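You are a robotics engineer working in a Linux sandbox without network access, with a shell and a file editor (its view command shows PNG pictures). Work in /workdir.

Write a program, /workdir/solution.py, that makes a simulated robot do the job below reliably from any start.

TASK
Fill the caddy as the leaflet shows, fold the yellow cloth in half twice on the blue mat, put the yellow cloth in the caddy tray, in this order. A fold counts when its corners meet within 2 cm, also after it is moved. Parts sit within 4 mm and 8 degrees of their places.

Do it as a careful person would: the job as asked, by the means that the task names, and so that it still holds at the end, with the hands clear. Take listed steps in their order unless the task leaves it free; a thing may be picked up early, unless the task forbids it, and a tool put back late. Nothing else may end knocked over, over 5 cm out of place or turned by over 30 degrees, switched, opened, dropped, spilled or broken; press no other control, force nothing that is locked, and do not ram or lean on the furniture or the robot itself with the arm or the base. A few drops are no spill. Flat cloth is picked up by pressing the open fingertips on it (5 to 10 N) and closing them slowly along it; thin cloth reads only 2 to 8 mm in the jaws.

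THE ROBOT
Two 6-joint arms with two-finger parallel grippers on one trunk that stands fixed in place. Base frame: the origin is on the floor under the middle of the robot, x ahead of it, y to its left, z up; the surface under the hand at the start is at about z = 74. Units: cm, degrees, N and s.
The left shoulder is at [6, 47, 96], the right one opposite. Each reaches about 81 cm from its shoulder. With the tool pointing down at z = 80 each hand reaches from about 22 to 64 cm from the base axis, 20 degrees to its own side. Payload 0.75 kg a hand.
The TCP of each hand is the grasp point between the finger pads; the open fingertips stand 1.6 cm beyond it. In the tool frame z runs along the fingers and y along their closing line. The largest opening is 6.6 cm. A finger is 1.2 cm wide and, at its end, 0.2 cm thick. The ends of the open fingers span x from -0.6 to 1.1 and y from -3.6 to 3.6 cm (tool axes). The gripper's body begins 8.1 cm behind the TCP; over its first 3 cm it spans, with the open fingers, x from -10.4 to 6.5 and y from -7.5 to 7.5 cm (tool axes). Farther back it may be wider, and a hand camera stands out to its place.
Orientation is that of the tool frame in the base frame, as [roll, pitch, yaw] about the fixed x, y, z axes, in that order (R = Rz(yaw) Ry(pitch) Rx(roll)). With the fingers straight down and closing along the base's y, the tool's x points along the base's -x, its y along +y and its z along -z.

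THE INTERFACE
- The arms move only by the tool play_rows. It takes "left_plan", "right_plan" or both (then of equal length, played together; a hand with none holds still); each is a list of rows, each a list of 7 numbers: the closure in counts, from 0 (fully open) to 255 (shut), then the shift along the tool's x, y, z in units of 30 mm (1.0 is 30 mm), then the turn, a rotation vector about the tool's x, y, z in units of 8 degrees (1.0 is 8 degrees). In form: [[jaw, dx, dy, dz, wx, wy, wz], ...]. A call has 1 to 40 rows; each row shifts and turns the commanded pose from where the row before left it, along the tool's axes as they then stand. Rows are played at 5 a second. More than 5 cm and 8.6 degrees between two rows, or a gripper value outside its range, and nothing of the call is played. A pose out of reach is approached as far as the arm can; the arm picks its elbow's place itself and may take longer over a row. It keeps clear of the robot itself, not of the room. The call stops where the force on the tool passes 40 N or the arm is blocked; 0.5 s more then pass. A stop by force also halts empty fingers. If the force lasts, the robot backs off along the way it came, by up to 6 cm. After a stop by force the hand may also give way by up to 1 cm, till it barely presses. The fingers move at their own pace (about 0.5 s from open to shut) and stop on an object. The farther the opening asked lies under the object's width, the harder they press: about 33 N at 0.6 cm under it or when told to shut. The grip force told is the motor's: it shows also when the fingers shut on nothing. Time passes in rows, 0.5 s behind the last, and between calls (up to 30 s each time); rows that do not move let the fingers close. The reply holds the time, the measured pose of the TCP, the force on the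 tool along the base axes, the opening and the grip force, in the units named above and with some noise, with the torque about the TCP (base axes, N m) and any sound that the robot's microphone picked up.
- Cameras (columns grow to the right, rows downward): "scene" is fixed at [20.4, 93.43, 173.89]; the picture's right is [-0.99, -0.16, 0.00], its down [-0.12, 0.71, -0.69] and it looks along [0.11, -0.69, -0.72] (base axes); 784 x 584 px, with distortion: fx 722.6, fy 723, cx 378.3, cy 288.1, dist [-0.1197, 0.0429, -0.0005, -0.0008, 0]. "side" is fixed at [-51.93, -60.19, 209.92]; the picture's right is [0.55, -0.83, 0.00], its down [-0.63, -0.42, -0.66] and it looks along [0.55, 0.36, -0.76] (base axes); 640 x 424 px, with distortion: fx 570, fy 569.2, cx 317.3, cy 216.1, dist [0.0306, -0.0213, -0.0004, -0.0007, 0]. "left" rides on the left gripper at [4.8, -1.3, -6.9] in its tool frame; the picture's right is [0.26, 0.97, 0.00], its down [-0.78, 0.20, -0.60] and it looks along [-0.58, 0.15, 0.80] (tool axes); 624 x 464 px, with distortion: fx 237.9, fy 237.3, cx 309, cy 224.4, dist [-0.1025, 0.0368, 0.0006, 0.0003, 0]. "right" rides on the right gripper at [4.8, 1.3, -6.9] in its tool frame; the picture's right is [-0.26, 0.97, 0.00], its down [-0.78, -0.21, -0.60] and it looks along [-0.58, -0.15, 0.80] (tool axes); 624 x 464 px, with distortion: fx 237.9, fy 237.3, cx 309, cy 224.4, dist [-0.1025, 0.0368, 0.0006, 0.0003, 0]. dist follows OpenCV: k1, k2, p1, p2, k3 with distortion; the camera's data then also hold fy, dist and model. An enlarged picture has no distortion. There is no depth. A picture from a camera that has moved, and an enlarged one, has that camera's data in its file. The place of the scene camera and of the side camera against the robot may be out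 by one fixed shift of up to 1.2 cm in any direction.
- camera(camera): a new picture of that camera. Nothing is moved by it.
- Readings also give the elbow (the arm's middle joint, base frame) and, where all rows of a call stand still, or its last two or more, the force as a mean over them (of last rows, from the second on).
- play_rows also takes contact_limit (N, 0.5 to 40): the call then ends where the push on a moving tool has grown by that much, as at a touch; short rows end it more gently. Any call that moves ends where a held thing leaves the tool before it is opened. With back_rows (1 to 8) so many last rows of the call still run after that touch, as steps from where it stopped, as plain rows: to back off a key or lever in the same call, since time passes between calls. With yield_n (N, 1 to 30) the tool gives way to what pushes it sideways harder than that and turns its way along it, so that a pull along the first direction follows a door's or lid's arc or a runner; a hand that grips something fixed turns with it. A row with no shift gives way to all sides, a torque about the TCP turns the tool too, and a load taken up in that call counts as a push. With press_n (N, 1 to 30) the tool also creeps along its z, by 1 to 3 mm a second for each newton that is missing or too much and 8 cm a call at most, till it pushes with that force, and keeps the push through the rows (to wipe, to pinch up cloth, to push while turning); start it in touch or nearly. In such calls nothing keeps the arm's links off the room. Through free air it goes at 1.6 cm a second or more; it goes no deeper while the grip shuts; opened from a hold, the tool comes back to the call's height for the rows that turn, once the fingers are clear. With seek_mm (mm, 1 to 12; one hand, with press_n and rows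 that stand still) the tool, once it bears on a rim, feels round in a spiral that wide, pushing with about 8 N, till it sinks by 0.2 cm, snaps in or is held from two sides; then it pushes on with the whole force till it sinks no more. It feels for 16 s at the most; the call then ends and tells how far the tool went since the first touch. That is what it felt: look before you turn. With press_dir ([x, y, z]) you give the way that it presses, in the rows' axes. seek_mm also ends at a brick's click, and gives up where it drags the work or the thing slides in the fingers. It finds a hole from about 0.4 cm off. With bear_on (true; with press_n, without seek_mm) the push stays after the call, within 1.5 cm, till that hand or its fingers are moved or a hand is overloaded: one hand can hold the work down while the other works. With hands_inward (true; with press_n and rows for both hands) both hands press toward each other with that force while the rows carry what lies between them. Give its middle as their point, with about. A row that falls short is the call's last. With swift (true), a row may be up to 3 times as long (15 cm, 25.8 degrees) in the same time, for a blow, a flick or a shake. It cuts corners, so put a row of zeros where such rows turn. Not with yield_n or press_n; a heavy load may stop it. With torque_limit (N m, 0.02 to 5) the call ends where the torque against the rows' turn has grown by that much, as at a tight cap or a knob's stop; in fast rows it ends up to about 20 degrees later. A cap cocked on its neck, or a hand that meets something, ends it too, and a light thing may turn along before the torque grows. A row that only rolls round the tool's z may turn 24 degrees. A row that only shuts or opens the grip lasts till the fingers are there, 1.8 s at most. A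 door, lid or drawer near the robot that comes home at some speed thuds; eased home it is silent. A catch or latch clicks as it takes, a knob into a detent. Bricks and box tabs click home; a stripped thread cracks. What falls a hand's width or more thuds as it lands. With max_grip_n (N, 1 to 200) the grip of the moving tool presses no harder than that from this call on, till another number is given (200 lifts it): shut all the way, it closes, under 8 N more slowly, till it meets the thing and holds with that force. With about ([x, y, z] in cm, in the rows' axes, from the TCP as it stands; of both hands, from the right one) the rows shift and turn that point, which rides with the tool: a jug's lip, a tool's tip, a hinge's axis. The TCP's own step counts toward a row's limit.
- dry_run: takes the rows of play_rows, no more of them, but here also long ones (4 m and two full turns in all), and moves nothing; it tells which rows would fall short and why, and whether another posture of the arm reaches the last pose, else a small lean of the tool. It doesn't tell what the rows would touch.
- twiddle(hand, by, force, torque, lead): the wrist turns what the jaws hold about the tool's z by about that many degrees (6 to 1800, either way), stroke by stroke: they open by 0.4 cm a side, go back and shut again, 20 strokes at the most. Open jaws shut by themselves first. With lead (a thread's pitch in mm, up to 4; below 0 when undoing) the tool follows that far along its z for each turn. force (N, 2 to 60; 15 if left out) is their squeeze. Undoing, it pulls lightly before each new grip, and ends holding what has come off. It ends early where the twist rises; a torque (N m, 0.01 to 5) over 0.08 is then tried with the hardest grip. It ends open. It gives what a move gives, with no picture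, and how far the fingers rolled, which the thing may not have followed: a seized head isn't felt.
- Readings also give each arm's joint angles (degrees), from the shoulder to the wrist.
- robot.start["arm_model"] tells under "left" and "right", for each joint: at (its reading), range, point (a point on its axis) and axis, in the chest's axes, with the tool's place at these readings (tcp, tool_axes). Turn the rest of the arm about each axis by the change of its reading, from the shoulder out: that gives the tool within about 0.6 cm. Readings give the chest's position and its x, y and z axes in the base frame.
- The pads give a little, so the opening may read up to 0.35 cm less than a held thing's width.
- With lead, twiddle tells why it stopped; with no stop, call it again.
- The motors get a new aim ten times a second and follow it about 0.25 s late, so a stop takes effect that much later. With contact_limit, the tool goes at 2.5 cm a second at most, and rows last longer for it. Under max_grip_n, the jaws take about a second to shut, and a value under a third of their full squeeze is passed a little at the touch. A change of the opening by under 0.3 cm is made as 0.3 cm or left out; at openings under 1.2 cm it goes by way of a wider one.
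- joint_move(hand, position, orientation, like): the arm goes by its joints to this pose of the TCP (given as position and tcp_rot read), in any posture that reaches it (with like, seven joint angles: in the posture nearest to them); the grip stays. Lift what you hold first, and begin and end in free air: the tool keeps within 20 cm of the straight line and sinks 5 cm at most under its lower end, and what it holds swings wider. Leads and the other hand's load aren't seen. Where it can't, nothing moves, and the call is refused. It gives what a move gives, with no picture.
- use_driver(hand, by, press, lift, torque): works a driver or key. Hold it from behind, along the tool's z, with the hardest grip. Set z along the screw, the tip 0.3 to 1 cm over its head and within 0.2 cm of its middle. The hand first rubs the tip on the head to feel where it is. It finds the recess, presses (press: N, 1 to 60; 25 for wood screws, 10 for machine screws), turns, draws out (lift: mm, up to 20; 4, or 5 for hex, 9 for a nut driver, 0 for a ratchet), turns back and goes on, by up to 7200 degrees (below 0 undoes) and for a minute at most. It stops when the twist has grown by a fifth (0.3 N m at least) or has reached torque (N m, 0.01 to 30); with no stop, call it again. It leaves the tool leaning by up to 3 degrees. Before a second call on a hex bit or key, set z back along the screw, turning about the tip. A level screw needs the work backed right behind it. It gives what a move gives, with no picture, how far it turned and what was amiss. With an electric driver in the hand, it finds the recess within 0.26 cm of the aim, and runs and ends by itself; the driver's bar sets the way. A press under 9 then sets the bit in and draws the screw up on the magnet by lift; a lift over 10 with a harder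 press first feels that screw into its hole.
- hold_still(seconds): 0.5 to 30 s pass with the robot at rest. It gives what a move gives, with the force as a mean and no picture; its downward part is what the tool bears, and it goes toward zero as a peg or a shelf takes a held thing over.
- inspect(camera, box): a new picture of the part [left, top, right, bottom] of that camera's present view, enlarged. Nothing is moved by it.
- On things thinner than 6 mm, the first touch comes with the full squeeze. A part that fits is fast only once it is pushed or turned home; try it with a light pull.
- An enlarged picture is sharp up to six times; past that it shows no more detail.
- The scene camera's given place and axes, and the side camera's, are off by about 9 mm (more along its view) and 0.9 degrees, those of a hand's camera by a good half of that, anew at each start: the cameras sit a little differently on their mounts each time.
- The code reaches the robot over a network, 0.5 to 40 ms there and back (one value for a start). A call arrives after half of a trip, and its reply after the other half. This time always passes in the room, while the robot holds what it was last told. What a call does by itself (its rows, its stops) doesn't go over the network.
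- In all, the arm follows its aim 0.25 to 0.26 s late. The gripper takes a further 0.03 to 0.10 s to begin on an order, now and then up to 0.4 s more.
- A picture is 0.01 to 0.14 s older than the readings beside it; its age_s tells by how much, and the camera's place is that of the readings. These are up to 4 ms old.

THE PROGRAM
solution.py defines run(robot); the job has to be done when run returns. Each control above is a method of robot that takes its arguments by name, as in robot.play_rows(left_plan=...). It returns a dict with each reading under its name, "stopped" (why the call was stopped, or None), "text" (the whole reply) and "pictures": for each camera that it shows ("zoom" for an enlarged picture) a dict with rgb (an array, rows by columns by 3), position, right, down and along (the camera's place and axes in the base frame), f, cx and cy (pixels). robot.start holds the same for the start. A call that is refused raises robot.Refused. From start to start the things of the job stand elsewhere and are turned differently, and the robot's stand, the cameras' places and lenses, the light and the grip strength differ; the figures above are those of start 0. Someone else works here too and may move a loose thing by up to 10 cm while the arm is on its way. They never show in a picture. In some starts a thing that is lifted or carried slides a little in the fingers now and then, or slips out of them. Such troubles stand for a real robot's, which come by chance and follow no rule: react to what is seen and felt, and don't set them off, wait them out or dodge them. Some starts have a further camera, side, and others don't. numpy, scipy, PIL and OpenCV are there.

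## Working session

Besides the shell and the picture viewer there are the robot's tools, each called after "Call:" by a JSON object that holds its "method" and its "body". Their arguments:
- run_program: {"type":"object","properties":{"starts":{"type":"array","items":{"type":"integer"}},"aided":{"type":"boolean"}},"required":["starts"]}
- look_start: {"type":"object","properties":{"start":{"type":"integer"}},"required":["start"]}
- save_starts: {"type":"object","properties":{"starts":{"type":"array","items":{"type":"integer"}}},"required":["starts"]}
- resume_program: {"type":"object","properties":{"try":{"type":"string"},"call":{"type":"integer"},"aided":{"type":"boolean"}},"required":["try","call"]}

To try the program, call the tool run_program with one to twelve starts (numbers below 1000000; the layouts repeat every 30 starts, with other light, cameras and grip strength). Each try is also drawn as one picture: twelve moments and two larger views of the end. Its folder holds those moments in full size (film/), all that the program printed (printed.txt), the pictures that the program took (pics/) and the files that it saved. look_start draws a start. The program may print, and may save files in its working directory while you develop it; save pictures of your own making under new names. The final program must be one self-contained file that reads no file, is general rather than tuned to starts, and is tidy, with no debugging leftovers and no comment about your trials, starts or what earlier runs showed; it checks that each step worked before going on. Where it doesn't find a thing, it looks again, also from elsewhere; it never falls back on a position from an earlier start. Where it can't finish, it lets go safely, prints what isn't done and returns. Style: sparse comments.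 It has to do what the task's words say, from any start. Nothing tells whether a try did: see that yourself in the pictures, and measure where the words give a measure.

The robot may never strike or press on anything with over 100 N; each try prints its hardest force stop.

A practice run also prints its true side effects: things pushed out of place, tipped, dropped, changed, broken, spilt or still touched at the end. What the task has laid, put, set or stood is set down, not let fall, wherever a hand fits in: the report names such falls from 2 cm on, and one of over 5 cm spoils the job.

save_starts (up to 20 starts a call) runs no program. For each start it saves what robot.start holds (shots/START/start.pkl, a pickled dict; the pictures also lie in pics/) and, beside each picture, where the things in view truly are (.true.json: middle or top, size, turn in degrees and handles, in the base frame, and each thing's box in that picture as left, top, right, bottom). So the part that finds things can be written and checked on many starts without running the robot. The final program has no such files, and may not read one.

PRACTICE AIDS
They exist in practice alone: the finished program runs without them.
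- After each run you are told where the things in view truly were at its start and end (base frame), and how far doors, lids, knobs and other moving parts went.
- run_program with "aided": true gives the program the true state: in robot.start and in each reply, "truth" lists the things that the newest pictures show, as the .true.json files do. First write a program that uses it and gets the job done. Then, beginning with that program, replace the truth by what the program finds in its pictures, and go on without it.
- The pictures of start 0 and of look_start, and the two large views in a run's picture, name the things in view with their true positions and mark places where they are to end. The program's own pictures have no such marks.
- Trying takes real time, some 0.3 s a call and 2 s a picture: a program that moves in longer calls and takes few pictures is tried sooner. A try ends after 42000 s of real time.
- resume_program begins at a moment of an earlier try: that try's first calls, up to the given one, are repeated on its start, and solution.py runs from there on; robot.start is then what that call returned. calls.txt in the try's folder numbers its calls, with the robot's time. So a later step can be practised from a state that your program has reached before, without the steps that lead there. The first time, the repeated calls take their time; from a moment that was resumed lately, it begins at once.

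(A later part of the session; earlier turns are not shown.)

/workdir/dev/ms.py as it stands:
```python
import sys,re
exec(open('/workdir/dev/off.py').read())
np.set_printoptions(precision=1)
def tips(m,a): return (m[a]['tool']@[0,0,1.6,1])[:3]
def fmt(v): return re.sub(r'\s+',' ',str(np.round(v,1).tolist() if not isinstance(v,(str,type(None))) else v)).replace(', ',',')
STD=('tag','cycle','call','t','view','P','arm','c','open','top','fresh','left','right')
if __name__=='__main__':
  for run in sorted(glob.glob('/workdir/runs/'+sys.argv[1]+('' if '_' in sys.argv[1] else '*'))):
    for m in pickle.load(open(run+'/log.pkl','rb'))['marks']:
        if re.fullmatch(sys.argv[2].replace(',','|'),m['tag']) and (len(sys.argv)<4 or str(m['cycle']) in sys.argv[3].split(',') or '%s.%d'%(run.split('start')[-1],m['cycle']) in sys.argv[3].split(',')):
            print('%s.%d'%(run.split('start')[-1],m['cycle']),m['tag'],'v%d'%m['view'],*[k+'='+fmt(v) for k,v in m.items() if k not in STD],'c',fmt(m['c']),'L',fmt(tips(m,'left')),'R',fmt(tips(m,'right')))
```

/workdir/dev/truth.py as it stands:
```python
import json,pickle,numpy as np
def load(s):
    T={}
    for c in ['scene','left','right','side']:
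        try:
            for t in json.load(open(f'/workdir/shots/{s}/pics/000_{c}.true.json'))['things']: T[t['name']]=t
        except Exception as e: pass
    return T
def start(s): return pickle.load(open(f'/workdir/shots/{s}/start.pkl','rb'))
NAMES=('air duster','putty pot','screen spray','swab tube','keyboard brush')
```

```bash
cd /workdir; cat src/p4b_table.py src/p5_caddy.py src/p4_items.py
```

```text
# ---------------------------------------------------------------- room for the hands

def block(*spans):
    ticks = [np.linspace(low, high, int((high - low) / 1.7) + 2) for low, high in spans]
    return np.stack(np.meshgrid(*ticks), -1).reshape(-1, 3)


HAND_BODY = np.concatenate([block((-1.9, 2.4), (-7.5, 7.5), (-9.8, -7)), block((3, 6.7), (-2.4, 2.4), (-9.3, -7)),
                            block((-3.6, 2.5), (-3, 3), (-22, -10)), block((-10.6, -4), (-2.4, 2.4), (-14, -9.7))])


def hand_points(opening):
    fingers = [(x * min(0.6 + 0.42 * d, 2.8), side * (opening / 2 + y * np.clip(0.55 * d - 0.2, 0.2, 2.5)), 1.6 - d)
               for d in np.arange(0, 8.5, 0.9) for x in (-1, 0, 1) for y in (0, 1) for side in (-1, 1)]
    return np.concatenate([fingers, HAND_BODY])


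def backed(tool, distance):
    return np.r_[tool[:3] - distance * pose_frame(tool)[:3, 2], tool[3:]]


def rolled(point, yaw, tilt):
    """The pose with the fingertips on the point and the wrist tilted back."""
    return backed(frame_pose(frame(point, rot([0, 0, yaw]) @ rot([0, -tilt, 0]) @ np.diag([-1, 1, -1]))), TIP)


def local(place, points):
    return placed(np.array([0, 0, -place[2]]), np.asarray(points)[..., :2] - place[:2])


def outside(place, size, points):
    """How far the points lie outside a rectangle; negative inside it."""
    return (np.abs(local(place, points)) - size / 2).max(-1)


class Table:
    """Where things stand, and how much room they leave a hand."""

    def __init__(self, survey):
        self.left, self.right = survey.arms
        self.mat, self.caddy, self.caddy_home, self.places = survey.mat, survey.caddy, survey.caddy, {}
        for item in ITEMS:
            spots = self.ground(self.caddy, 42)
            sure, place = find_standing(survey.views, item, spots[spots[:, 2] == TABLE])
            if sure > 0.35:
                self.places[item] = place

    def well(self, item):
        return Place(placed(self.caddy, [item.well, WELL_ROW, FLOOR]), UP)

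    def move_caddy(self, caddy):
        seated = [item for item, place in self.places.items() if norm(place.foot - self.well(item).foot) < 0.1]
        self.caddy = caddy
        self.places.update({item: self.well(item) for item in seated})

    def overview(self, arm, point, distance=30):
        """Look at the point from three sides, and measure the caddy's place anew."""
        park(self.left if arm is self.right else self.right)
        arm.opening, ahead, views = arm.OPEN, arm.outward(point), []
        for side in (1, 0, -1):
            stances = [raised(facing(at_height(point, TABLE + 3), distance, bearing(ahead) + 35 * side,
                                     tilt * ahead - 8 * side * left_of(ahead)), CLEAR) for tilt in range(10, 51, 5)]
            travel(arm, next((s for s in stances if arm.reaches(s, 57)), within_reach(arm, stances[4])))
            views.append(look(arm))
        old = self.caddy  # dev
        rough = seek_caddy(views, self.caddy)
        fits = [fit for view in views if (fit := track_caddy(view, rough)) is not None]
        if fits:
            self.move_caddy(np.median(fits, 0))
        mark('overview', None, fits=len(fits), moved=self.caddy - old)  # dev
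        return views

    def shift_caddy(self, way):
        """The right hand takes the caddy by a wall and slides it this way."""
        arm, caddy = self.right, self.caddy
        options = [rolled(placed(caddy, [u, v, TABLE + 0.9]), caddy[2] + yaw, tilt) for tilt in (0, 20, -20)
                   for u, v, yaw in ((8, -13.1, 180), (11.7, -9, 90), (5, -13.1, 180), (11.7, -5, 90), (2, -13.1, 180))]
        tool = max(options, key=lambda t: arm.reaches(t) * min(
            1, *(self.room(arm, shifted(t, share * way, 2 * share), hand_points(2.8)) for share in (0, 1))))
        park(self.left)
        arm.opening = 2.8
        travel(arm, shifted(tool, z=3))
        arm.settle(tool, 0.3, 3, height=0.25)
        arm.jaws(0, rows=3)
        mark('wall', arm, gap=arm.gap, way=way, tool=tool)  # dev
        arm.move(shifted(arm.pose, way), step=0.4, wait=1)
        arm.jaws(2.0)
        arm.move(shifted(arm.pose, z=6), step=2)
        self.overview(arm, caddy[:2] + way)

    def ground(self, near, span):
        """Spots on the table and in the tray."""
        spots = grid(near, span, 0.4).reshape(-1, 2)
        within = outside(self.caddy, CADDY_SIZE, spots) < 0
        free = ~within | (local(self.caddy, spots)[:, 1] < WELL_ROW - 3)
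        return at_height(spots, np.where(within, FLOOR, TABLE))[free & (spots[:, 0] > STAND_FRONT) | ~free.any()]

    def room(self, arm, tool, hand, item=None):
        """Least distance from these points of the hand, and from the forearm, to all but the item."""
        matrix = pose_frame(tool)
        wrist = backed(tool, arm.HAND)[:3]
        forearm = wrist + np.outer(range(0, 25, 3), unit(arm.shoulder - wrist)) - [0, 0, 4]
        points = np.concatenate([hand @ matrix[:3, :3].T + matrix[:3, 3], forearm])
        xy, z = points[:, :2], points[:, 2]
        back, off = local(self.caddy, xy)[:, 1], outside(self.caddy, CADDY_SIZE, xy)
        top = np.where(norm(points - tool[:3]) > 6, z - TABLE, np.inf)
        stand = np.maximum(xy[:, 0] - STAND_FRONT - 1, z - STAND_TOP - 2)
        leaflet = np.maximum(19 + 0.5 * (z - TABLE) - back, z - 101)
        walls = np.maximum(np.abs(off + 0.25) - 0.25, z - WALL_TOP)
        wells = np.max([off, WELL_ROW - 3 - back, z - RIM], 0) + 0.7
        items = []
        for other, (foot, axis) in self.places.items():
            aside, along = norm(np.cross(points - foot, axis)), (points - foot) @ axis
            items += [np.max([aside - width / 2, along - height, -along], 0) for width, height
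                      in ((other.width, other.shoulder), (other.cap_width, other.height)) if other is not item]
        return np.min([top, stand, leaflet, walls, wells, *items])


# ---------------------------------------------------------------- filling the caddy

def gripping(point, yaw, tilt):
    """The pose that has the point between its fingertips, with a level closing line."""
    return shifted(pose(point, point[2], yaw, tilt * heading(yaw)), -0.4 * np.sin(np.radians(tilt)) * heading(yaw))


def grips(arm, item, place, tilt):
    """The poses that hold the item at this place with the fingers tilted so far from its axis."""
    point = place.foot + max(4.6, item.shoulder - 1.8) * place.axis
    if place.axis[2]:
        turns = sorted(range(-140, 141, 10), key=abs) if abs(tilt) < 70 else ()
        return [gripping(point, bearing(arm.outward(point)) + turn, tilt) for turn in turns]
    side = 1 if tilt > 0 else -1
    cos, sin = heading(tilt - 90 * side)
    if cos < 0.69:
        return []
    tool = gripping(point, bearing(side * place.axis), tilt - 90 * side)
    return [arm.unwound(backed(tool, max(TIP - (item.width / 2 - 0.25 - 0.6 * abs(sin)) / cos, 0)))]


def footed(tool, foot, point):
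    """The pose, moved so that the held item's foot is at the point."""
    return np.r_[point - pose_frame(tool)[:3, :3] @ foot, tool[3:]]


Grasp = namedtuple("Grasp", "room arm tilt take")


class Filling:
    def __init__(self, table):
        self.table, self.left, self.right, self.places = table, table.left, table.right, table.places

    def identify(self, views, item, near):
        well, spots = self.table.well(item), self.table.ground(near, 22)
        around = grid(well.foot, 2, 0.4).reshape(-1, 2)
        seated = find_standing(views, item, at_height(around[norm(around - well.foot[:2]) < 0.7], FLOOR))[0]
        perched, on_rim = find_standing(views, item, at_height(around, RIM))
        standing = max((seated, well), (0.8 * perched, on_rim), find_standing(views, item, spots), key=first)
        options = [(sure * sharpness(views, item, place), place)
                   for sure, place in (standing, find_lying(views, item, spots)) if sure > 0.3]
        place = max(options, key=first)[1] if options else None
        mark('identify', None, item=item.name, kind='?' if place is None else 'W' if place is well else 'R' if place is on_rim else 'S' if place.axis[2] else 'L', place=np.r_[place] if place else np.zeros(6), true=where(item))  # dev
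        return place

    def locate(self, item):
        """Look for the item where it was last, then all round the caddy."""
        last = [self.places[item].foot[:2]] if item in self.places else []
        for near in last + list(placed(self.table.caddy, [(0, -14), (20, -10), (0, 10), (-22, -8)])):
            arm = self.right if norm(near - self.right.shoulder[:2]) < norm(near - self.left.shoulder[:2]) + 10 else self.left
            place = self.identify(self.table.overview(arm, near), item, near)
            if place is not None:
                self.places[item] = place
                return place
        raise Trouble(f"the {item.name} was not found")

    def best_grip(self, arm, item, places, tilt, spare=0.5, wanted=0.9):
        """The room that the best pose for one of these places leaves, with the pose and the place."""
        hand, best = hand_points(min(item.width + spare, arm.OPEN)), (-9, None, None)
        for place in places:
            for rank, tool in enumerate(grips(arm, item, place, tilt)):
                if best[0] < wanted - rank / 120 and arm.stretch(tool) < 59.8:
                    path = [backed(tool, distance) for distance in (0, 3, 6, 10)]
                    if arm.reaches(tool, 59.8) and arm.reaches(path[-1], 59.8):
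                        room = min(wanted, *(self.table.room(arm, p, hand, item) for p in path))
                        best = max(best, (room - rank / 120, tool, place), key=first)
        return best

    def plan(self, item, targets, steepest, least):
        source = self.places[item]
        best = Grasp(-0.65, None, 0, None)
        for tilt in sorted(range(0 if source.axis[2] else -steepest, steepest + 1, 4), key=abs):
            for arm in (self.right, self.left):
                if best.room < 0.9 - abs(tilt) / 200 and grips(arm, item, source, tilt):
                    room = self.best_grip(arm, item, targets, tilt)[0]
                    if room - abs(tilt) / 200 > best.room:
                        spare, take, _ = self.best_grip(arm, item, [source], tilt, 2.0, 1.5)
                        if spare > least:
                            best = max(best, Grasp(min(room, 0.6 * spare) - abs(tilt) / 200, arm, tilt, take), key=first)
        return best if best.arm else None

    def in_tray(self, item, turns=()):
        """Places in the tray where the item can wait for a better grip: upright, or lying so turned from the arm."""
        others = [foot + other.height / 2 * axis for other, (foot, axis) in self.places.items() if other is not item]
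        spots = [spot for spot in placed(self.table.caddy, [(3.5, -5, FLOOR), (-3.5, -5, FLOOR), (3.5, 0, FLOOR)])
                 if all(norm(spot - other) > 8 for other in others)]
        axes = at_height(heading(bearing(self.right.outward(self.table.caddy)) + np.array(turns)), 0)
        return ([Place(spot + item.width / 2 * UP - item.height / 2 * axis, axis) for axis in axes for spot in spots]
                or [Place(spot, UP) for spot in spots])

    def pick(self, item, grasp):
        """Gives the item's place in the tool's axes."""
        arm, tool, (foot, axis) = grasp.arm, grasp.take, self.places[item]
        park(self.left if arm is self.right else self.right)
        arm.opening = arm.OPEN
        travel(arm, backed(tool, 10))
        view, spots = look(arm), foot + 0.9 * item.shoulder * axis + at_height(grid((0, 0), 0.8, 0.4), 0)
        if sample(view.mask(item.colour) | view.mask(item.cap), view.project(spots)).mean() < 0.1:
            raise Trouble(f"the {item.name} is no longer where it was")
        arm.opening = min(item.width + 2.0, arm.OPEN)
        if arm.move(backed(tool, 7), backed(tool, 1), step=2.5, wait=1):
            raise Trouble(f"the way to the {item.name} is blocked")
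        arm.settle(tool, 0.15, 5 if axis[2] else 2, height=0.3)
        inverse = np.linalg.inv(arm.tool)
        arm.jaws(item.width - 0.2, rows=5, wait=1)
        arm.jaws(0)
        self.check_grip(item, arm)
        return Place((inverse @ [*foot, 1])[:3] * [1, 0, 1], inverse[:3, :3] @ axis)

    def check_grip(self, item, arm, stopped=None):
        if stopped or abs(arm.gap - item.width) > 0.6:
            raise Trouble(f"the {item.name} is not firmly in the hand")

    def carry(self, item, arm, held, tool):
        """Take the item to a pose by the lowest way that has room, going round the others if need be."""
        axes = [np.cross((0, 1, 0), held.axis), (0, 1, 0), held.axis]
        rims = [held.foot + at_height(item.width / 2 * heading(np.arange(0, 360, 45)), z) @ axes for z in (0, 3)]
        hand, start, tool = np.concatenate([hand_points(item.width), *rims]), arm.pose, arm.unwound(tool)
        detours = [(0, 0), *(size * heading(way) for size in (5, 9) for way in (0, 30, -30, 60, -60, 90, -90))]
        for lift, detour in product(range(4, 20, 2), detours):
            top = max(start[2] + lift, tool[2])
            stops = raised(start, top), raised(shifted(start, detour), top), raised(tool, top)
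            path = arm.leg(*stops[:2], 5)[1:] + arm.leg(*stops[1:], 23)
            if all(self.table.room(arm, p, hand, item) > 1.3 for p in path) and arm.reaches(stops[1], 60.3):
                break
        mark('carry', None, lift=lift, detour=detour)  # dev
        stopped = arm.move(*stops, tool, step=2.5, wait=1)
        self.places[item] = Place(at_height(arm.pose, TABLE), UP)
        self.check_grip(item, arm, stopped)

    def seat(self, item, grasp, held):
        """Dip the tipped item's low edge into the well, draw it against the wall, right it and push it down."""
        arm = grasp.arm
        _, tool, well = self.best_grip(arm, item, [self.table.well(item)], grasp.tilt)
        mouth = np.r_[well.foot[:2], tool[5]]

        def over(forward, aside, z, tip=9):
            return footed(gripping(well.foot, tool[5], grasp.tilt + tip), held.foot, placed(mouth, [forward, aside, RIM + z]))

        def foot():
            point = arm.tool @ [*held.foot, 1]
            return np.r_[local(mouth, point), point[2] - RIM]

        self.carry(item, arm, held, over(0, 0, 1.8, 5))
        for forward, aside in ((0.35, 0), (0.6, 0.3), (0.6, -0.3)):
            arm.settle(over(forward, aside, 0.9), 0.12, 5, held.foot, 0.3)
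            arm.move(over(forward - 0.2, aside, -0.6), step=0.3)
            trace = []  # dev
            for count in range(9):
                trace.append(foot())  # dev
                if foot()[2] < -0.6 or foot()[0] < -0.8:
                    break
                arm.move(over(foot()[0] - 0.22, aside + 0.1 * (-1) ** count, foot()[2] - 0.13), wait=1)
            self.check_grip(item, arm)
            mark('dipped', arm, trace=np.array(trace), true=where(item))  # dev
            wall = max(foot()[0], -0.5)
            for tip in (9, 8, 6, 4, 2, 2, 2):
                _, y, z = foot()
                if -2.3 < z < -0.4:
                    arm.move(over(wall * (z > -1.5) - 0.1, y, z - 0.5, tip), step=0.25, wait=1)
                    trace.append(foot())  # dev
            mark('seated', None, trace=np.array(trace[count + 1:]))  # dev
            if foot()[2] < -1.3:
                return self.let_go(item, arm, well, 0.5)
        raise Trouble(f"the {item.name} does not go into its well")

    def set_down(self, item, grasp, held, places):
        arm = grasp.arm
        _, tool, place = self.best_grip(arm, item, places, grasp.tilt)
        if tool is None:
            raise Trouble(f"there is no place for the {item.name}")
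        self.carry(item, arm, held, footed(tool, held.foot, place.foot + 3.5 * UP))
        arm.move(shifted(arm.pose, z=-2), step=1)
        arm.press([arm.row()] * 8, 2)
        self.let_go(item, arm, place, 1.5)

    def let_go(self, item, arm, place, spare):
        self.places[item] = place
        arm.jaws(item.width + spare, rows=4)
        arm.move(backed(arm.pose, 10), step=2.5)

    def fetch(self, item):
        """Take the item to its well or, if no grip does for that, to the tray."""
        aims = [([self.table.well(item)], 60), (self.in_tray(item), 68),
                (self.in_tray(item, (150, -150, 120, -120)), 132), (self.in_tray(item, (80, -80, 40, -40)), 132)]
        for least, (targets, steepest) in [*product([0.8], aims[:2]), *product([-0.8], aims)]:
            if grasp := self.plan(item, targets, steepest, least):
                break
        else:
            raise Trouble(f"the {item.name} is out of reach")
        mark('plan', None, item=item.name, hand=grasp.arm.name, tilt=grasp.tilt, room=grasp.room, steepest=steepest)  # dev
        arm, held = grasp.arm, None
        try:
            held = self.pick(item, grasp)
            if steepest == 60:
                self.seat(item, grasp, held)
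            else:
                self.set_down(item, grasp, held, targets)
        except Trouble as trouble:
            mark('trouble', None, why=str(trouble), gap=arm.gap)  # dev
            with suppress(Trouble):
                if held and abs(arm.gap - item.width) < 0.6:
                    return self.set_down(item, grasp, held, self.in_tray(item) + self.in_tray(item, range(0, 360, 45)))
            if held and arm.gap > 0.5:
                arm.press([arm.row()] * 25, 2)
            self.let_go(item, arm, self.places[item], 1.5)

    def draw_caddy(self):
        """Draw the caddy a little nearer if a well is at the end of the arms' reach."""
        arm, well = self.right, self.table.well(ITEMS[0]).foot
        if min(norm(well - hand.shoulder * [1, 1, 0] - FLOOR * UP) for hand in (self.left, arm)) < 75.8:
            return
        self.table.shift_caddy(-min(norm(well[:2] - arm.shoulder[:2]) - 74.8, 3.4) * arm.outward(well))

    def fill(self):
        self.draw_caddy()
        for item in ITEMS:
            for _ in range(8):
                if norm(self.locate(item).foot - self.table.well(item).foot) < 0.1:
                    break
                self.fetch(item)
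            else:
                raise Trouble(f"the {item.name} is not in its well")

# ---------------------------------------------------------------- finding the items

Place = namedtuple("Place", "foot axis")
UP = np.array([0.0, 0.0, 1.0])


def standing_evidence(view, item, spots):
    """For each spot, how well the picture shows the item standing there, from 0 to 1."""
    camera = view.frame
    near = unit(camera[:2, 3] - spots[..., :2])
    aside = left_of(near)

    def around(image, radius, angles, z):
        offsets = radius * heading(np.array(angles))
        return sample(image, view.project(
            np.array([spots + at_height(a * near + b * aside, z) for a, b in offsets]), camera))

    def stands_out(inner, angles, z):
        return np.clip(norm(around(shades, body + 0.7, angles, z) - inner) / 1.2 - 0.7, 0, 1).mean(0)

    body, waist, shades = item.width / 2, max(0.52 * item.shoulder, 3.6), np.sqrt(view.rgb)
    top = around(view.mask(item.cap), item.cap_width / 4, (0, 90, 180, 270), item.height).mean(0)
    top *= np.maximum(stands_out(around(shades, 0, (0,), item.height), range(80, 281, 40), item.height) ** 1.5,
                      0.6 * (item.cap == "dark"))
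    label = np.sqrt(np.mean([around(view.mask(item.label), body, (-40, 0, 40), waist + dz)
                             for dz in (-0.6, 0.6)], (0, 1)))
    label *= stands_out(around(shades, body, (-40, 0, 40), waist).mean(0), (-90, 90), waist)
    ground = around(view.mask("wood") | view.mask("blue"), body + 1.2, (-100, -50, 0, 50, 100), 0).mean(0)
    from_above = norm(camera[:2, 3] - spots[:, :2]) < 0.2 * (camera[2, 3] - spots[:, 2])
    return (top * np.maximum(label, 0.7 * from_above * (item.cap != "dark"))
            * np.where(spots[:, 2] > TABLE, 1, np.clip(0.35 + 1.5 * ground, 0, 1)))


def lying_evidence(view, item, middles, axis):
    """For each spot, how well the picture shows the item lying there along this axis, from 0 to 1."""
    camera = view.frame
    aside = unit(np.cross(axis, camera[:3, 3] - middles))

    def share(colour, heights, offsets):
        points = [middles + (z - item.height / 2) * axis + y * aside for z in heights for y in offsets]
        return sample(view.mask(colour), view.project(np.array(points), camera)).mean(0)

    radius, rungs = item.width / 2, item.shoulder * np.array([0.08, 0.22, 0.92, 0.42, 0.55, 0.74])
    inner = -0.5 * radius, 0, 0.5 * radius
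    spill = (share(item.colour, rungs[1:4], (-radius - 0.7, radius + 0.7))
             + 0.5 * share(item.colour, (-1.5, item.height + 1.5), (0,)))
    return (share(item.colour, rungs[:3], inner) ** 2 * np.sqrt(share(item.label, rungs[3:], inner))
            * share(item.cap, (item.height - 0.4, item.height - 1.2), (0,)) * np.clip(1 - 1.5 * spill, 0, 1))


def outline_contrast(view, item, feet, axis):
    """For each foot, how sharply the colour changes across the outline that the item would have."""
    camera = view.frame
    offset = camera[:3, 3] - feet.mean(0)
    aside = np.cross(axis, offset)
    axes = np.array([np.cross(unit(aside), axis), unit(aside), axis])
    body, cap = item.width / 2, item.cap_width / 2
    flank = np.degrees(np.arccos(min(body / norm(aside), 1)))
    marks = [(body, side * flank, z) for side in (-1, 1) for z in np.linspace(0.4 * axis[2], 1, 7) * item.shoulder]
    marks += [(r, a, z) for r, z in ((cap, item.height), (body, item.shoulder * axis[2]))
              for a in np.linspace(flank, 360 - flank, 14) + 180 * (not axis[2] and (offset @ axis < z) == (z > 0))]
    if axis[2] and item.cap == "dark":
        marks += [(r, a, z) for r, z in ((cap, item.shoulder), (body, 0)) for a in np.linspace(-flank, flank, 14)]
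    radius, angle, z = np.transpose(marks)
    endwise = (np.arange(len(z)) >= 14) * (1 - axis[2])
    normals = at_height((1 - endwise)[:, None] * heading(angle), endwise * np.sign(z - 1))
    inner, outer = (sample(np.sqrt(view.rgb), view.project(
        feet[:, None] + (at_height(radius[:, None] * heading(angle), z) + gap * normals) @ axes, camera))
        for gap in np.array([-1, 1]) * norm(offset) / 200)
    shown = (inner.min(-1) > 0) & (outer.min(-1) > 0)
    return np.sqrt(norm(inner - outer))[:, shown.all(0)].sum(1) / len(z)


def sharpness(views, item, place):
    return sum(outline_contrast(view, item, place.foot[None], place.axis)[0] for view in views)


def print_contrast(view, item, place):
    """How much the band where the label's title should be differs from the plain body."""
    aside = unit(np.cross(place.axis, view.frame[:3, 3] - place.foot))
    front = item.width / 2 * heading(np.arange(-55, 56, 5)) @ [np.cross(aside, place.axis), aside]
    heights = item.shoulder * np.array([0.12, 0.88, 0.61, 0.65, 0.69, 0.73])
    blue = sample(view.rgb[..., 2], view.project(place.foot + front + heights[:, None, None] * place.axis))
    return np.abs(blue[2:] - blue[:2].mean(0)).mean()


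def best_place(views, item, evidence, feet, axes):
    """The place that the views agree on best, fitted to the item's outline, and how sure it is."""
    scores = np.sort(evidence, 0)[-2:].mean(0)
    foot, axis = feet[scores.argmax()], axes[scores.argmax()]
    witnesses = [view for view, e in zip(views, evidence[:, scores.argmax()]) if e >= 0.6 * scores.max()]
    feet, fits = at_height(grid(foot, 0.9, 0.06).reshape(-1, 2), foot[2]), []
    for turn in (0,) if axis[2] else range(-12, 13, 3):
        turned = rot([0, 0, turn]) @ axis
        moved = feet + item.height / 2 * (axis - turned)
        contrast = sum(outline_contrast(view, item, moved, turned) for view in witnesses)
        fits.append((contrast.max(), Place(moved[contrast.argmax()], turned)))
    return scores.max(), max(fits, key=first)[1]


def find_standing(views, item, spots):
    evidence = np.array([standing_evidence(view, item, spots) for view in views])
    return best_place(views, item, evidence, spots, 0 * spots + UP)


def find_lying(views, item, spots, yaws=range(0, 360, 12)):
    middles = spots + item.width / 2 * UP
    close = sum(sample(cv2.blur(np.float32(view.mask(item.colour)), (41, 41)), view.project(middles)) for view in views)
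    middles, axes = middles[close >= min(close.max(), 0.1)], at_height(heading(np.array(yaws)), 0)
    evidence = np.array([np.concatenate([lying_evidence(view, item, middles, axis) for axis in axes]) for view in views])
    feet = (middles - item.height / 2 * axes[:, None]).reshape(-1, 3)
    sure, place = best_place(views, item, evidence, feet, axes.repeat(len(middles), 0))
    ways = place, Place(place.foot + item.shoulder * place.axis, -place.axis)
    if item.cap_width == item.width:
        place = max(ways, key=lambda way: sum(print_contrast(view, item, way) for view in views))
    elif item.cap == "dark":
        place = max(ways, key=lambda way: sharpness(views, item, way))
    return sure, place
```

```bash
cd /workdir; cat dev/mk.sh dev/cy.py dev/y1.py dev/hook.py dev/v.sh dev/ed.py; cat src/p2_view.py
```

```text
#!/bin/sh
# dev/mk.sh experiment.py : solution.py = sources (without the final run) + hook + experiment
cd /workdir; cat $(ls src/p*.py | grep -v p9_) dev/hook.py "$@" > solution.py; python3 -m py_compile solution.py
python3 dev/lint.py | grep undefined | grep -v "set()"
true
import traceback
SHOTS = {'hung1', 'hung2', 'fail', 'short', 'lay1', 'stretched', 'landed', 'strip', 'tail'}
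LIMIT = 1700
CHOICES = dict(apex=[2], ridge=[-135], rounds=[1,2], out=[3.2], comb=[0,0,1], lack=[.9], flat=[1.0], blunt=[4], square=[4], crease=[14.6], over=[2.5], edge=[0.5], grip=[2.4], dive=[40], rear=[28], short=[2.8], wide=[6], lift=[6], beak=[7.3], iron=[7.4], aside=[2.5], taut=[.6], low=[1.6])
def cycles(F):
    rng = np.random.default_rng(); LOG['state']['bench'] = F.bench; t0 = time.time(); quick = 0
    while time.time() - t0 < LIMIT and quick < 4:
        CYCLE[0] += 1; t1 = NOW[0]
        P.update({k: v[rng.integers(len(v))] for k, v in CHOICES.items()})
        try:
            F.fold_and_store()
        except Trouble as e: mark('fail', None, why=str(e))
        except Exception: mark('fail', None, why=traceback.format_exc()[-400:])
        try:
            F.put_down()
        except Exception as e: mark('fail', None, why='putdown ' + repr(e))
        for a in (F.left, F.right): a.untangle()
        quick = quick + 1 if NOW[0] - t1 < 40 else 0; dump()
def go(F, L, R): cycles(F)
import traceback
def run(robot):
    robot = Spy(robot); L, R = Arm(robot, 'left'), Arm(robot, 'right'); ROBOT[:] = robot, L, R
    rng = np.random.default_rng(); out = []
    try:
        s = survey_table(robot, L, R); table = Table(s)
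        LOG['state'] = dict(L=L.error, R=R.error, mat=s.mat, caddy=s.caddy, bal=(L.balance, R.balance))
        try: Filling(table).fill()
        except Exception as e:
            print(traceback.format_exc()[-300:])
            for a in (L, R): a.jaws(6.6); a.move(raised(a.pose, 95))
        LOG['state']['caddy_end'] = table.caddy; note_('FILLED')
        cycles(Folding(table))
    except Exception: print(traceback.format_exc()[-600:])
    finally: dump(); print('t', NOW[0], round(time.time() - T0))

import pickle, time
np.set_printoptions(precision=2, suppress=True, linewidth=200)
LOG = dict(views=[], ev=[]); T0 = time.time(); TRUTH = {}; LAST = {}; NCALL = [0]; NOW = [0]
def note_(*a):
    with open('log.txt', 'a') as f: print('[%d %.0f %.0f]' % (NCALL[0], NOW[0], time.time() - T0), *a, file=f)
def dump(): pickle.dump(LOG, open('log.pkl', 'wb'))
class Spy:
    def __init__(s, robot):
        s.r = robot; s.start = robot.start; s.Refused = robot.Refused; s.take(robot.start)
        LOG['start'] = {k: v for k, v in robot.start.items() if k != 'pictures'}
    def take(s, r):
        LAST.update({a: b for a, b in r.items() if a.startswith(('left_', 'right_'))})
        NOW[0] = r.get('time', NOW[0]) or 0
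        for t in r.get('truth') or []: TRUTH[t['name']] = dict(t, at=NCALL[0])
    def __getattr__(s, k):
        def f(**kw):
            r = getattr(s.r, k)(**kw); NCALL[0] += 1; s.take(r)
            if r.get('stopped'): note_('STOP', k, r['stopped'])
            if k == 'play_rows':
                x = [l for l in r['text'].split('\n') if not l.startswith(('left_', 'right_', 'time', 'chest'))]
                if any(w in ' '.join(x) for w in ('short', 'not ', 'reach', 'limit')): note_('TEXT', ' | '.join(x)[:400])
            for name, pic in (r.get('pictures') or {}).items():
                LOG['views'].append(dict(call=NCALL[0], cam=kw.get('camera'), pic={a: b for a, b in pic.items() if a != 'rgb'},
                    reply=dict(LAST, truth=r.get('truth'))))
            return r
        return f
def shot(robot, tag, cam='scene'):
    robot.camera(camera=cam); t = TRUTH['yellow cloth']; LOG['views'][-1]['tag'] = tag
    note_('SHOT', tag, t['at'] == NCALL[0], t['own_corners'], t['lies_open'], t['top_z'], {k: v for k, v in t.items() if k not in ('name', 'centre', 'corners', 'top_z', 'own_corners', 'lies_open', 'box', 'at')})
ROBOT = []; LOG['marks'] = []; CYCLE = [0]; P = {}
def mark(tag, arm=None, **kw):
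    if arm is not None: look(arm)
    t = TRUTH.get('yellow cloth') or {}
    if arm is not None and t and t['at'] != NCALL[0] or tag in SHOTS: ROBOT[0].camera(camera='scene'); t = TRUTH.get('yellow cloth') or {}
    LOG['views'][-1]['tag'] = '%d %s' % (CYCLE[0], tag)
    LOG['marks'].append(dict(kw, tag=tag, cycle=CYCLE[0], call=NCALL[0], t=NOW[0], view=len(LOG['views']) - 1, P=dict(P), arm=arm and arm.name,
        c=np.array(t.get('own_corners', np.zeros((4, 3)))), open=t.get('lies_open'), top=t.get('top_z'), fresh=t.get('at') == NCALL[0],
        **{a.name: dict(tool=a.tool, gap=float(a.gap), force=a.force) for a in ROBOT[1:]}))
    note_('MARK', tag, *['%.2f' % a.gap for a in ROBOT[1:]], kw)
SHOTS = set()
def where(item):
    t = TRUTH.get(item.name) or {}
    return np.r_[t.get('centre', [0, 0, 0]), t.get('tilt', 0)]
ZOOMS = []
def zoom(point, radius, cam='scene', tag=''):
    p = ROBOT[0].start['pictures'].get(cam) if 'pictures' in ROBOT[0].start else None
    p = p or LOG.setdefault('cam' + cam, None) or ROBOT[0].camera(camera=cam)['pictures'][cam]; LOG['cam' + cam] = {k: v for k, v in p.items() if k != 'rgb'}
    d = np.subtract(point, p['position']); w = d @ p['along']; u, v, r = p['cx'] + p['f'] * (d @ p['right']) / w, p['cy'] + p['f'] * (d @ p['down']) / w, p['f'] * radius / w
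    im = ROBOT[0].inspect(camera=cam, box=[int(u - r), int(v - r), int(u + r), int(v + r)])['pictures']['zoom']['rgb']
    ZOOMS.append(cv2.putText(cv2.resize(np.ascontiguousarray(im[..., ::-1]), (400, 400), interpolation=cv2.INTER_AREA), tag, (4, 16), 0, .5, (255, 255, 255)))
    z = ZOOMS + [0 * ZOOMS[0]] * (-len(ZOOMS) % 3); cv2.imwrite('zooms.png', np.vstack([np.hstack(z[i:i + 3]) for i in range(0, len(z), 3)]))
    mark('zoom', None, at=tag)
#!/bin/sh
# dev/v.sh experiment.py "k=v, ..."
cd /workdir; echo "V=dict($2)" > /tmp/v.py; dev/mk.sh ${3:-dev/st55.py} dev/rs.py dev/cy.py /tmp/v.py $1
def ed(f,*pairs):
    f='/workdir/'+f; s=open(f).read()
    for a,b in zip(pairs[::2],pairs[1::2]):
        if isinstance(a,tuple):
            i=s.index(a[0]); j=s.index(a[1],i) if a[1] else len(s); s=s[:i]+b+s[j:]
        else:
            assert s.count(a)==1,(s.count(a),a); s=s.replace(a,b)
    open(f,'w').write(s)

# ---------------------------------------------------------------- pictures

def sample(image, pixels):
    flat = np.asarray(pixels, np.float32).reshape(-1, 2)
    padded = np.resize(flat, (len(flat) // 1024 + 1, 1024, 2))
    values = cv2.remap(np.asarray(image, np.float32), padded, None, cv2.INTER_LINEAR)
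    values = values.reshape((-1,) + image.shape[2:])[:len(flat)]
    return values.reshape(np.shape(pixels)[:-1] + image.shape[2:])


def disc(radius):
    y, x = np.mgrid[-int(radius):int(radius) + 1, -int(radius):int(radius) + 1]
    return (np.hypot(x, y) <= radius).astype(np.uint8)


def grid(centre, half, cell):
    ticks = np.arange(-round(half / cell), round(half / cell) + 1) * cell
    return np.stack(np.meshgrid(centre[0] + ticks, centre[1] + ticks), -1)


class View:
    """A picture from a hand's camera."""

    def __init__(self, arm, picture):
        self.arm, self.joints = arm, arm.joints
        axes = Rotation.from_matrix(np.transpose([picture[k] for k in ("right", "down", "along")]))
        self.reading = frame(picture["position"], axes.as_matrix())
        self.focal = np.array([picture["f"], picture.get("fy", picture["f"])])
        self.centre = np.array([picture["cx"], picture["cy"]])
        self.dist = np.array(picture.get("dist", np.zeros(5)), float)
        self.raw = cv2.GaussianBlur(np.asarray(picture["rgb"], np.float32), (0, 0), 0.7)
        self.size = np.array(self.raw.shape[1::-1])
        self.masks = {}

    @property
    def rgb(self):
        return self.raw * self.arm.balance

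    @property
    def frame(self):
        return self.arm.camera(self.joints, self.reading, self.arm.error)

    def project(self, points, camera=None):
        camera = self.frame if camera is None else camera
        local = (points - camera[:3, 3]) @ camera[:3, :3]
        x, y = np.moveaxis(np.clip(local[..., :2] / np.maximum(local[..., 2:], 0.01), -4, 4), -1, 0)
        k1, k2, p1, p2 = self.dist[:4]
        r = x * x + y * y
        gain = 1 + k1 * r + k2 * r * r + 2 * (p1 * y + p2 * x)
        return np.stack([x * gain + p2 * r, y * gain + p1 * r], -1) * self.focal + self.centre

    def rays(self, pixels):
        """Undistorted directions in the camera's axes, with z = 1."""
        seen = (np.asarray(pixels, float) - self.centre) / self.focal
        rays = at_height(seen, 1.0)
        for _ in range(12):
            rays[..., :2] += 0.8 * (seen - (self.project(rays, np.eye(4)) - self.centre) / self.focal)
        return rays

    def on_level(self, pixels, z):
        camera = self.frame
        rays = self.rays(pixels) @ camera[:3, :3].T
        return (camera[:3, 3] + rays * (z - camera[2, 3]) / rays[..., 2:])[..., :2]

    def shows(self, pixels, margin=2):
        return ((pixels >= margin) & (pixels <= self.size - 1 - margin)).all(-1)

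    def mask(self, colour):
        if self.masks.get(colour, (None,))[0] is not self.arm.balance:
            self.masks[colour] = self.arm.balance, self.classify(colour)
        return self.masks[colour][1]

    def classify(self, colour):
        r, g, b = np.moveaxis(np.log(self.rgb + 8), -1, 0)
        red, blue, light = r - g, b - g, self.rgb.max(-1)
        grey = (np.abs(red - 0.08) < 0.25) & (np.abs(blue + 0.03) < 0.27)
        return {
            "blue": lambda: (blue - red > 0.4) & (red < -0.15) & (blue > 0.12),
            "wood": lambda: (red + 0.45 * blue > 0.08) & (red < 0.6) & (blue < -0.1),
            "straw": lambda: (red + 0.42 * blue < 0.06) & (np.abs(red - 0.25) < 0.25) & (blue < -0.24),
            "yellow": lambda: self.mask("straw") & ((light > 150) | (blue < -0.6)),
            "red": lambda: (red > 0.6) & (blue > -0.35),
            "green": lambda: (red < -0.12) & (blue < -0.3),
            "teal": lambda: (red < -0.35) & (np.abs(blue) < 0.25),
            "orange": lambda: (red > 0.42) & (blue < -0.48),
            "white": lambda: grey & (light > 150),
            "dark": lambda: grey & (light < 125),
        }[colour]()

    def tint(self, colour):
        return self.rgb @ np.float32({
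            "red": (1, -0.5, -0.5), "green": (-0.6, 1.3, -0.7), "teal": (-1, 0.5, 0.5),
            "white": (0.2, 0.2, 0.2), "orange": (0.8, 0, -0.8)}[colour])


def look(arm):
    return View(arm, arm.robot.camera(camera=arm.name)["pictures"][arm.name])


def magnify(view, point, radius):
    """An enlarged picture of what lies within the radius of the point."""
    half = radius * view.focal[0] / norm(point - view.frame[:3, 3])
    centre = np.clip(view.project(point), half, view.size - half)
    box = [int(edge) for edge in (*(centre - half), *(centre + half))]
    return View(view.arm, view.arm.robot.inspect(camera=view.arm.name, box=box)["pictures"]["zoom"])


def facing(point, distance, spin, lean=(0, 0)):
    """The pose from which the hand's camera sees the point clear of the fingers."""
    tool = pose(point, point[2], spin, lean)
    tool[:3] -= pose_frame(tool)[:3, :3] @ [4.8 - 0.2 * distance, 0, distance - 6.9]
    return tool
```

```bash
cd /workdir; cat dev/off.py dev/vw.py dev/sc.py dev/cc.py; grep -n "identify\|seated\|trouble\|STOP\|overview" runs/132_start120/log.txt | cut -c1-260 | sed -n 1,60p | tail -32
```

```text
import sys, glob, pickle, os
sys.path.insert(0,'/workdir/dev')
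exec(''.join(open(f).read() for f in sorted(glob.glob('/workdir/src/p*.py'))))
from mont import mont
import truth as TR
np.set_printoptions(precision=2,suppress=True,linewidth=200)
class Rb: pass
def load(run, state=True):
    run = sorted(glob.glob('/workdir/runs/'+run))[-1]
    D=pickle.load(open(run+'/log.pkl','rb')); rb=Rb(); rb.start=D['start']
    arms={n:Arm(rb,n) for n in ('left','right')}
    if state and 'state' in D: arms['left'].error=D['state']['L']; arms['right'].error=D['state']['R']
    if state and 'bal' in D.get('state',{}): arms['left'].balance,arms['right'].balance=D['state']['bal']
    fs=[f for f in sorted(glob.glob(run+'/pics/*.png'),key=lambda f:int(f.split('/')[-1].split('_')[0])) if '/000_' not in f][-len(D['views']):]
    def view(i):
        l=D['views'][i]; a=arms[l['cam']]; a.note(l['reply'])
        v=View(a,dict(l['pic'],rgb=cv2.imread(fs[i])[...,::-1].copy())); v.call=l['call']; v.truth={t['name']:t for t in l['reply'].get('truth') or []}; v.tool=a.tool; v.log=l; v.file=fs[i]
        return v
    D.update(arms=arms,view=view,n=len(D['views']),files=fs,run=run)
    return D
def bgr(v): return cv2.imread(v.file)
def dots(im,px,col=(0,0,255),r=1,k=1):
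    for p in np.reshape(px,(-1,2)):
        if np.abs(p).max()<5000: cv2.circle(im,(int((p[0]*k+(k-1)/2)*16),int((p[1]*k+(k-1)/2)*16)),int(r*16),col,-1,cv2.LINE_AA,4)
def top(D,i,centre,half=22,cell=.07,z=74.35):
    l=D['views'][i]; sp=grid((0,0),half,cell); sp=np.stack([centre[0]-sp[...,1],centre[1]-sp[...,0]],-1)
    if l['cam'] in D['arms']: v=D['view'](i); cam=v.frame
    else: v=View(D['arms']['left'],dict(l['pic'],rgb=cv2.imread(D['files'][i]))); cam=v.reading
    im=np.uint8(sample(cv2.imread(D['files'][i]),v.project(at_height(sp,z),cam)))
    for t in l['reply'].get('truth') or []:
        if t['name']=='yellow cloth':
            for n,c in enumerate(t['own_corners']):
                p=(int((centre[1]-c[1]+half)/cell),int((centre[0]-c[0]+half)/cell)); cv2.circle(im,p,2,(0,0,255),-1); cv2.putText(im,str(n),p,0,.5,(0,0,255))
    return im
def marked(D,i):
    im=cv2.imread(D['files'][i])
    if D['views'][i]['cam'] in D['arms']:
        v=D['view'](i)
        if 'yellow cloth' in v.truth: dots(im,v.project(np.array(v.truth['yellow cloth']['own_corners'])),(0,0,255),2.5)
    return im
exec(open('/workdir/dev/off.py').read())
# vw.py RUN ids cols [mask colour]: views with true cloth corners
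D=load(sys.argv[1]+('' if '_' in sys.argv[1] else '*')); ids=[int(i) for i in sys.argv[2].split(',')]; cols=int(sys.argv[3]); ims=[]
for i in ids:
    im=cv2.imread(D['files'][i]); l=D['views'][i]
    if l['cam'] in D['arms']:
        v=D['view'](i)
        if len(sys.argv)>4: cv2.drawContours(im,cv2.findContours(np.uint8(v.mask(sys.argv[4])),cv2.RETR_LIST,cv2.CHAIN_APPROX_NONE)[0],-1,(255,0,255),1)
        if 'yellow cloth' in v.truth: dots(im,v.project(np.array(v.truth['yellow cloth']['own_corners'])),(0,0,255),3)
    w=1200//cols; ims.append(cv2.resize(im,(w,w*3//4),interpolation=cv2.INTER_AREA))
mont(ims,'/workdir/view/a.png',cols,1,[str(i) for i in ids])
# stand rounds: measured hangs, true overhang corners, scoop results
exec(open('/workdir/dev/cc.py').read().split("if __name__=='__main__':\n  for n")[0])
for n,ms in runs(sys.argv[1]):
    s=''
    for m in ms:
        t=m['tag']; c=m['c']; f=c[np.argsort(c[:,0])[2:]]; f=f[np.argsort(f[:,1])]
        if t=='tail': s+='\n%s.%d v%d sp%.1f h%s true%s'%(n,m['cycle'],m['view'],m['span'],fmt(m['hangs']),fmt(f[:,0]-m['behind']))
        if t=='strip': s+='\n%s.%d v%d STRIP'%(n,m['cycle'],m['view'])
        if t in('landed','strip'): s+=' at%s'%fmt(f[:,[0,2]]-[17.5,83])
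        if t=='end': s+=' (%.1f,%.1f)'%(m['out'],m['droop'])
        if t=='shut': s+='%s%.1f'%(m['arm'][0].upper(),m['gap'])
        if t=='smoothed': s+=' => %d/%.1f'%(m['area'],m['near'])
    print(s,end='')
import sys
exec(open('/workdir/dev/ms.py').read().split("if __name__")[0])
def pairs(c):
    return min(([norm(c[a]-c[b]),norm(c[d]-c[e])] if (c[a,0]+c[b,0]-c[a,1]-c[b,1]>c[d,0]+c[e,0]-c[d,1]-c[e,1]) else [norm(c[d]-c[e]),norm(c[a]-c[b])] for a,b,d,e in ((0,1,2,3),(0,3,1,2))),key=max)
def spread(c): return norm(c[:,None]-c).max()
def runs(g):
    for run in sorted(sum((glob.glob('/workdir/runs/'+x+('' if '_' in x else '*')) for x in g.split(',')),[])):
        yield run.split('start')[-1],pickle.load(open(run+'/log.pkl','rb'))['marks']
if __name__=='__main__':
  for n,ms in runs(sys.argv[1]):
    for cy in sorted({m['cycle'] for m in ms}):
        s=''
        for m in ms:
            if m['cycle']!=cy: continue
            t=m['tag']
            if t=='caught': s+='c'
            if t=='paged': s+='p'
            if t=='smoothed': s+=' %d/%.1f'%(m['area'],m['near'])
            if t in('lay1','strip'): s+=' %s(%.1f %.1f)'%(t[0].upper(),*pairs(m['c']))
            if t in('square','stored'): s+=' %s%.1f'%('Q' if t=='square' else 'T',spread(m['c']))
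            if t=='fail': s+=' !'+m['why'].replace('the ','')[-34:].replace('\n',' ')
        if s: print('%s.%d'%(n,cy),s)
88:[232 335 406] MARK seated 6.61 1.68 {'trace': array([], dtype=float64)}
89:[236 339 413] STOP play_rows stopped in row 2 (right hand): the force on the tool passed its limit at 40 N (the readings are from after the stop); the commanded pose is now the measured one
99:[246 349 431] MARK seated 6.61 1.65 {'trace': array([], dtype=float64)}
101:[256 360 445] MARK seated 6.61 1.62 {'trace': array([[ 0.36, -0.03, -1.32],
105:[264 370 456] MARK overview 6.61 6.61 {'fits': 3, 'moved': array([-0.19,  4.46,  1.63])}
106:[264 370 457] MARK identify 6.61 6.61 {'item': 'keyboard brush', 'kind': 'L', 'place': array([ 59.31, -26.64,  75.1 ,  -0.36,  -0.93,   0.  ]), 'true': array([ 56.8, -31.2,  76.6, 120. ])}
111:[284 402 494] MARK seated 6.61 1.74 {'trace': array([[-0.3 ,  0.3 , -1.38],
115:[292 413 505] MARK overview 6.61 6.55 {'fits': 3, 'moved': array([-0.06,  0.02,  0.16])}
116:[292 413 506] MARK identify 6.61 6.55 {'item': 'keyboard brush', 'kind': 'L', 'place': array([ 55.02, -34.17,  75.1 ,   0.36,   0.93,   0.  ]), 'true': array([ 55.4, -31.3,  76.5,  65. ])}
119:[309 445 537] MARK overview 6.61 6.61 {'fits': 3, 'moved': array([-0.03, -0.04,  0.01])}
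120:[309 445 538] MARK identify 6.61 6.61 {'item': 'keyboard brush', 'kind': 'L', 'place': array([ 46.92, -18.25,  75.5 ,  -0.91,   0.41,   0.  ]), 'true': array([ 43. , -17.2,  75.5,  90. ])}
125:[325 474 570] MARK seated 6.61 2.07 {'trace': array([[-0.2 ,  0.05, -1.12],
129:[333 485 582] MARK overview 6.61 6.55 {'fits': 3, 'moved': array([-0.08, -0.13, -0.48])}
130:[333 485 582] MARK identify 6.61 6.55 {'item': 'keyboard brush', 'kind': 'R', 'place': array([ 56.21, -25.47,  77.  ,   0.  ,   0.  ,   1.  ]), 'true': array([ 56.6, -26.1,  78.2,   0. ])}
133:[344 501 601] STOP play_rows stopped in row 2 (right hand): the force on the tool passed its limit at 50 N (the readings are from after the stop); the commanded pose is now the measured one
135:[347 506 608] STOP play_rows stopped in row 10 (right hand): the force on the tool passed its limit at 43 N (the readings are from after the stop); the commanded pose is now the measured one
146:[357 514 619] MARK seated 6.61 1.68 {'trace': array([], dtype=float64)}
147:[360 517 623] STOP play_rows stopped in row 2 (right hand): the force on the tool passed its limit at 46 N (the readings are from after the stop); the commanded pose is now the measured one
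149:[363 521 630] STOP play_rows stopped in row 10 (right hand): the force on the tool passed its limit at 44 N (the readings are from after the stop); the commanded pose is now the measured one
160:[373 529 641] MARK seated 6.61 1.68 {'trace': array([], dtype=float64)}
161:[376 533 648] STOP play_rows stopped in row 2 (right hand): the force on the tool passed its limit at 42 N (the readings are from after the stop); the commanded pose is now the measured one
163:[379 537 656] STOP play_rows stopped in row 11 (right hand): the force on the tool passed its limit at 43 N (the readings are from after the stop); the commanded pose is now the measured one
174:[389 546 669] MARK seated 6.61 1.68 {'trace': array([], dtype=float64)}
175:[389 546 669] MARK trouble 6.61 1.68 {'why': 'the keyboard brush does not go into its well', 'gap': array(1.68)}
177:[400 562 689] MARK overview 6.61 6.58 {'fits': 3, 'moved': array([ 0.18, -0.29,  2.19])}
178:[400 562 689] MARK identify 6.61 6.58 {'item': 'keyboard brush', 'kind': 'S', 'place': array([ 43.55, -16.56,  74.4 ,   0.  ,   0.  ,   1.  ]), 'true': array([ 43.1, -17.1,  78.2,   0. ])}
185:[422 591 718] MARK seated 6.61 2.07 {'trace': array([[-0.24,  0.11, -0.99],
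189:[430 601 728] MARK overview 6.61 6.58 {'fits': 3, 'moved': array([-0.01, -0.32, -0.77])}
190:[430 601 729] MARK identify 6.61 6.58 {'item': 'keyboard brush', 'kind': 'R', 'place': array([ 55.81, -23.81,  77.  ,   0.  ,   0.  ,   1.  ]), 'true': array([ 57. , -26.5,  78.2,   0. ])}
192:[435 609 738] STOP play_rows stopped in row 2 (right hand): the force on the tool passed its limit at 44 N (the readings are from after the stop); the commanded pose is now the measured one
194:[440 616 746] MARK trouble 6.61 0.00 {'why': 'the keyboard brush is not firmly in the hand', 'gap': array(0.)}
197:[458 640 789] STOP play_rows stopped in row 6 (left hand): the held thing left the tool; the commanded pose is now the measured one
```

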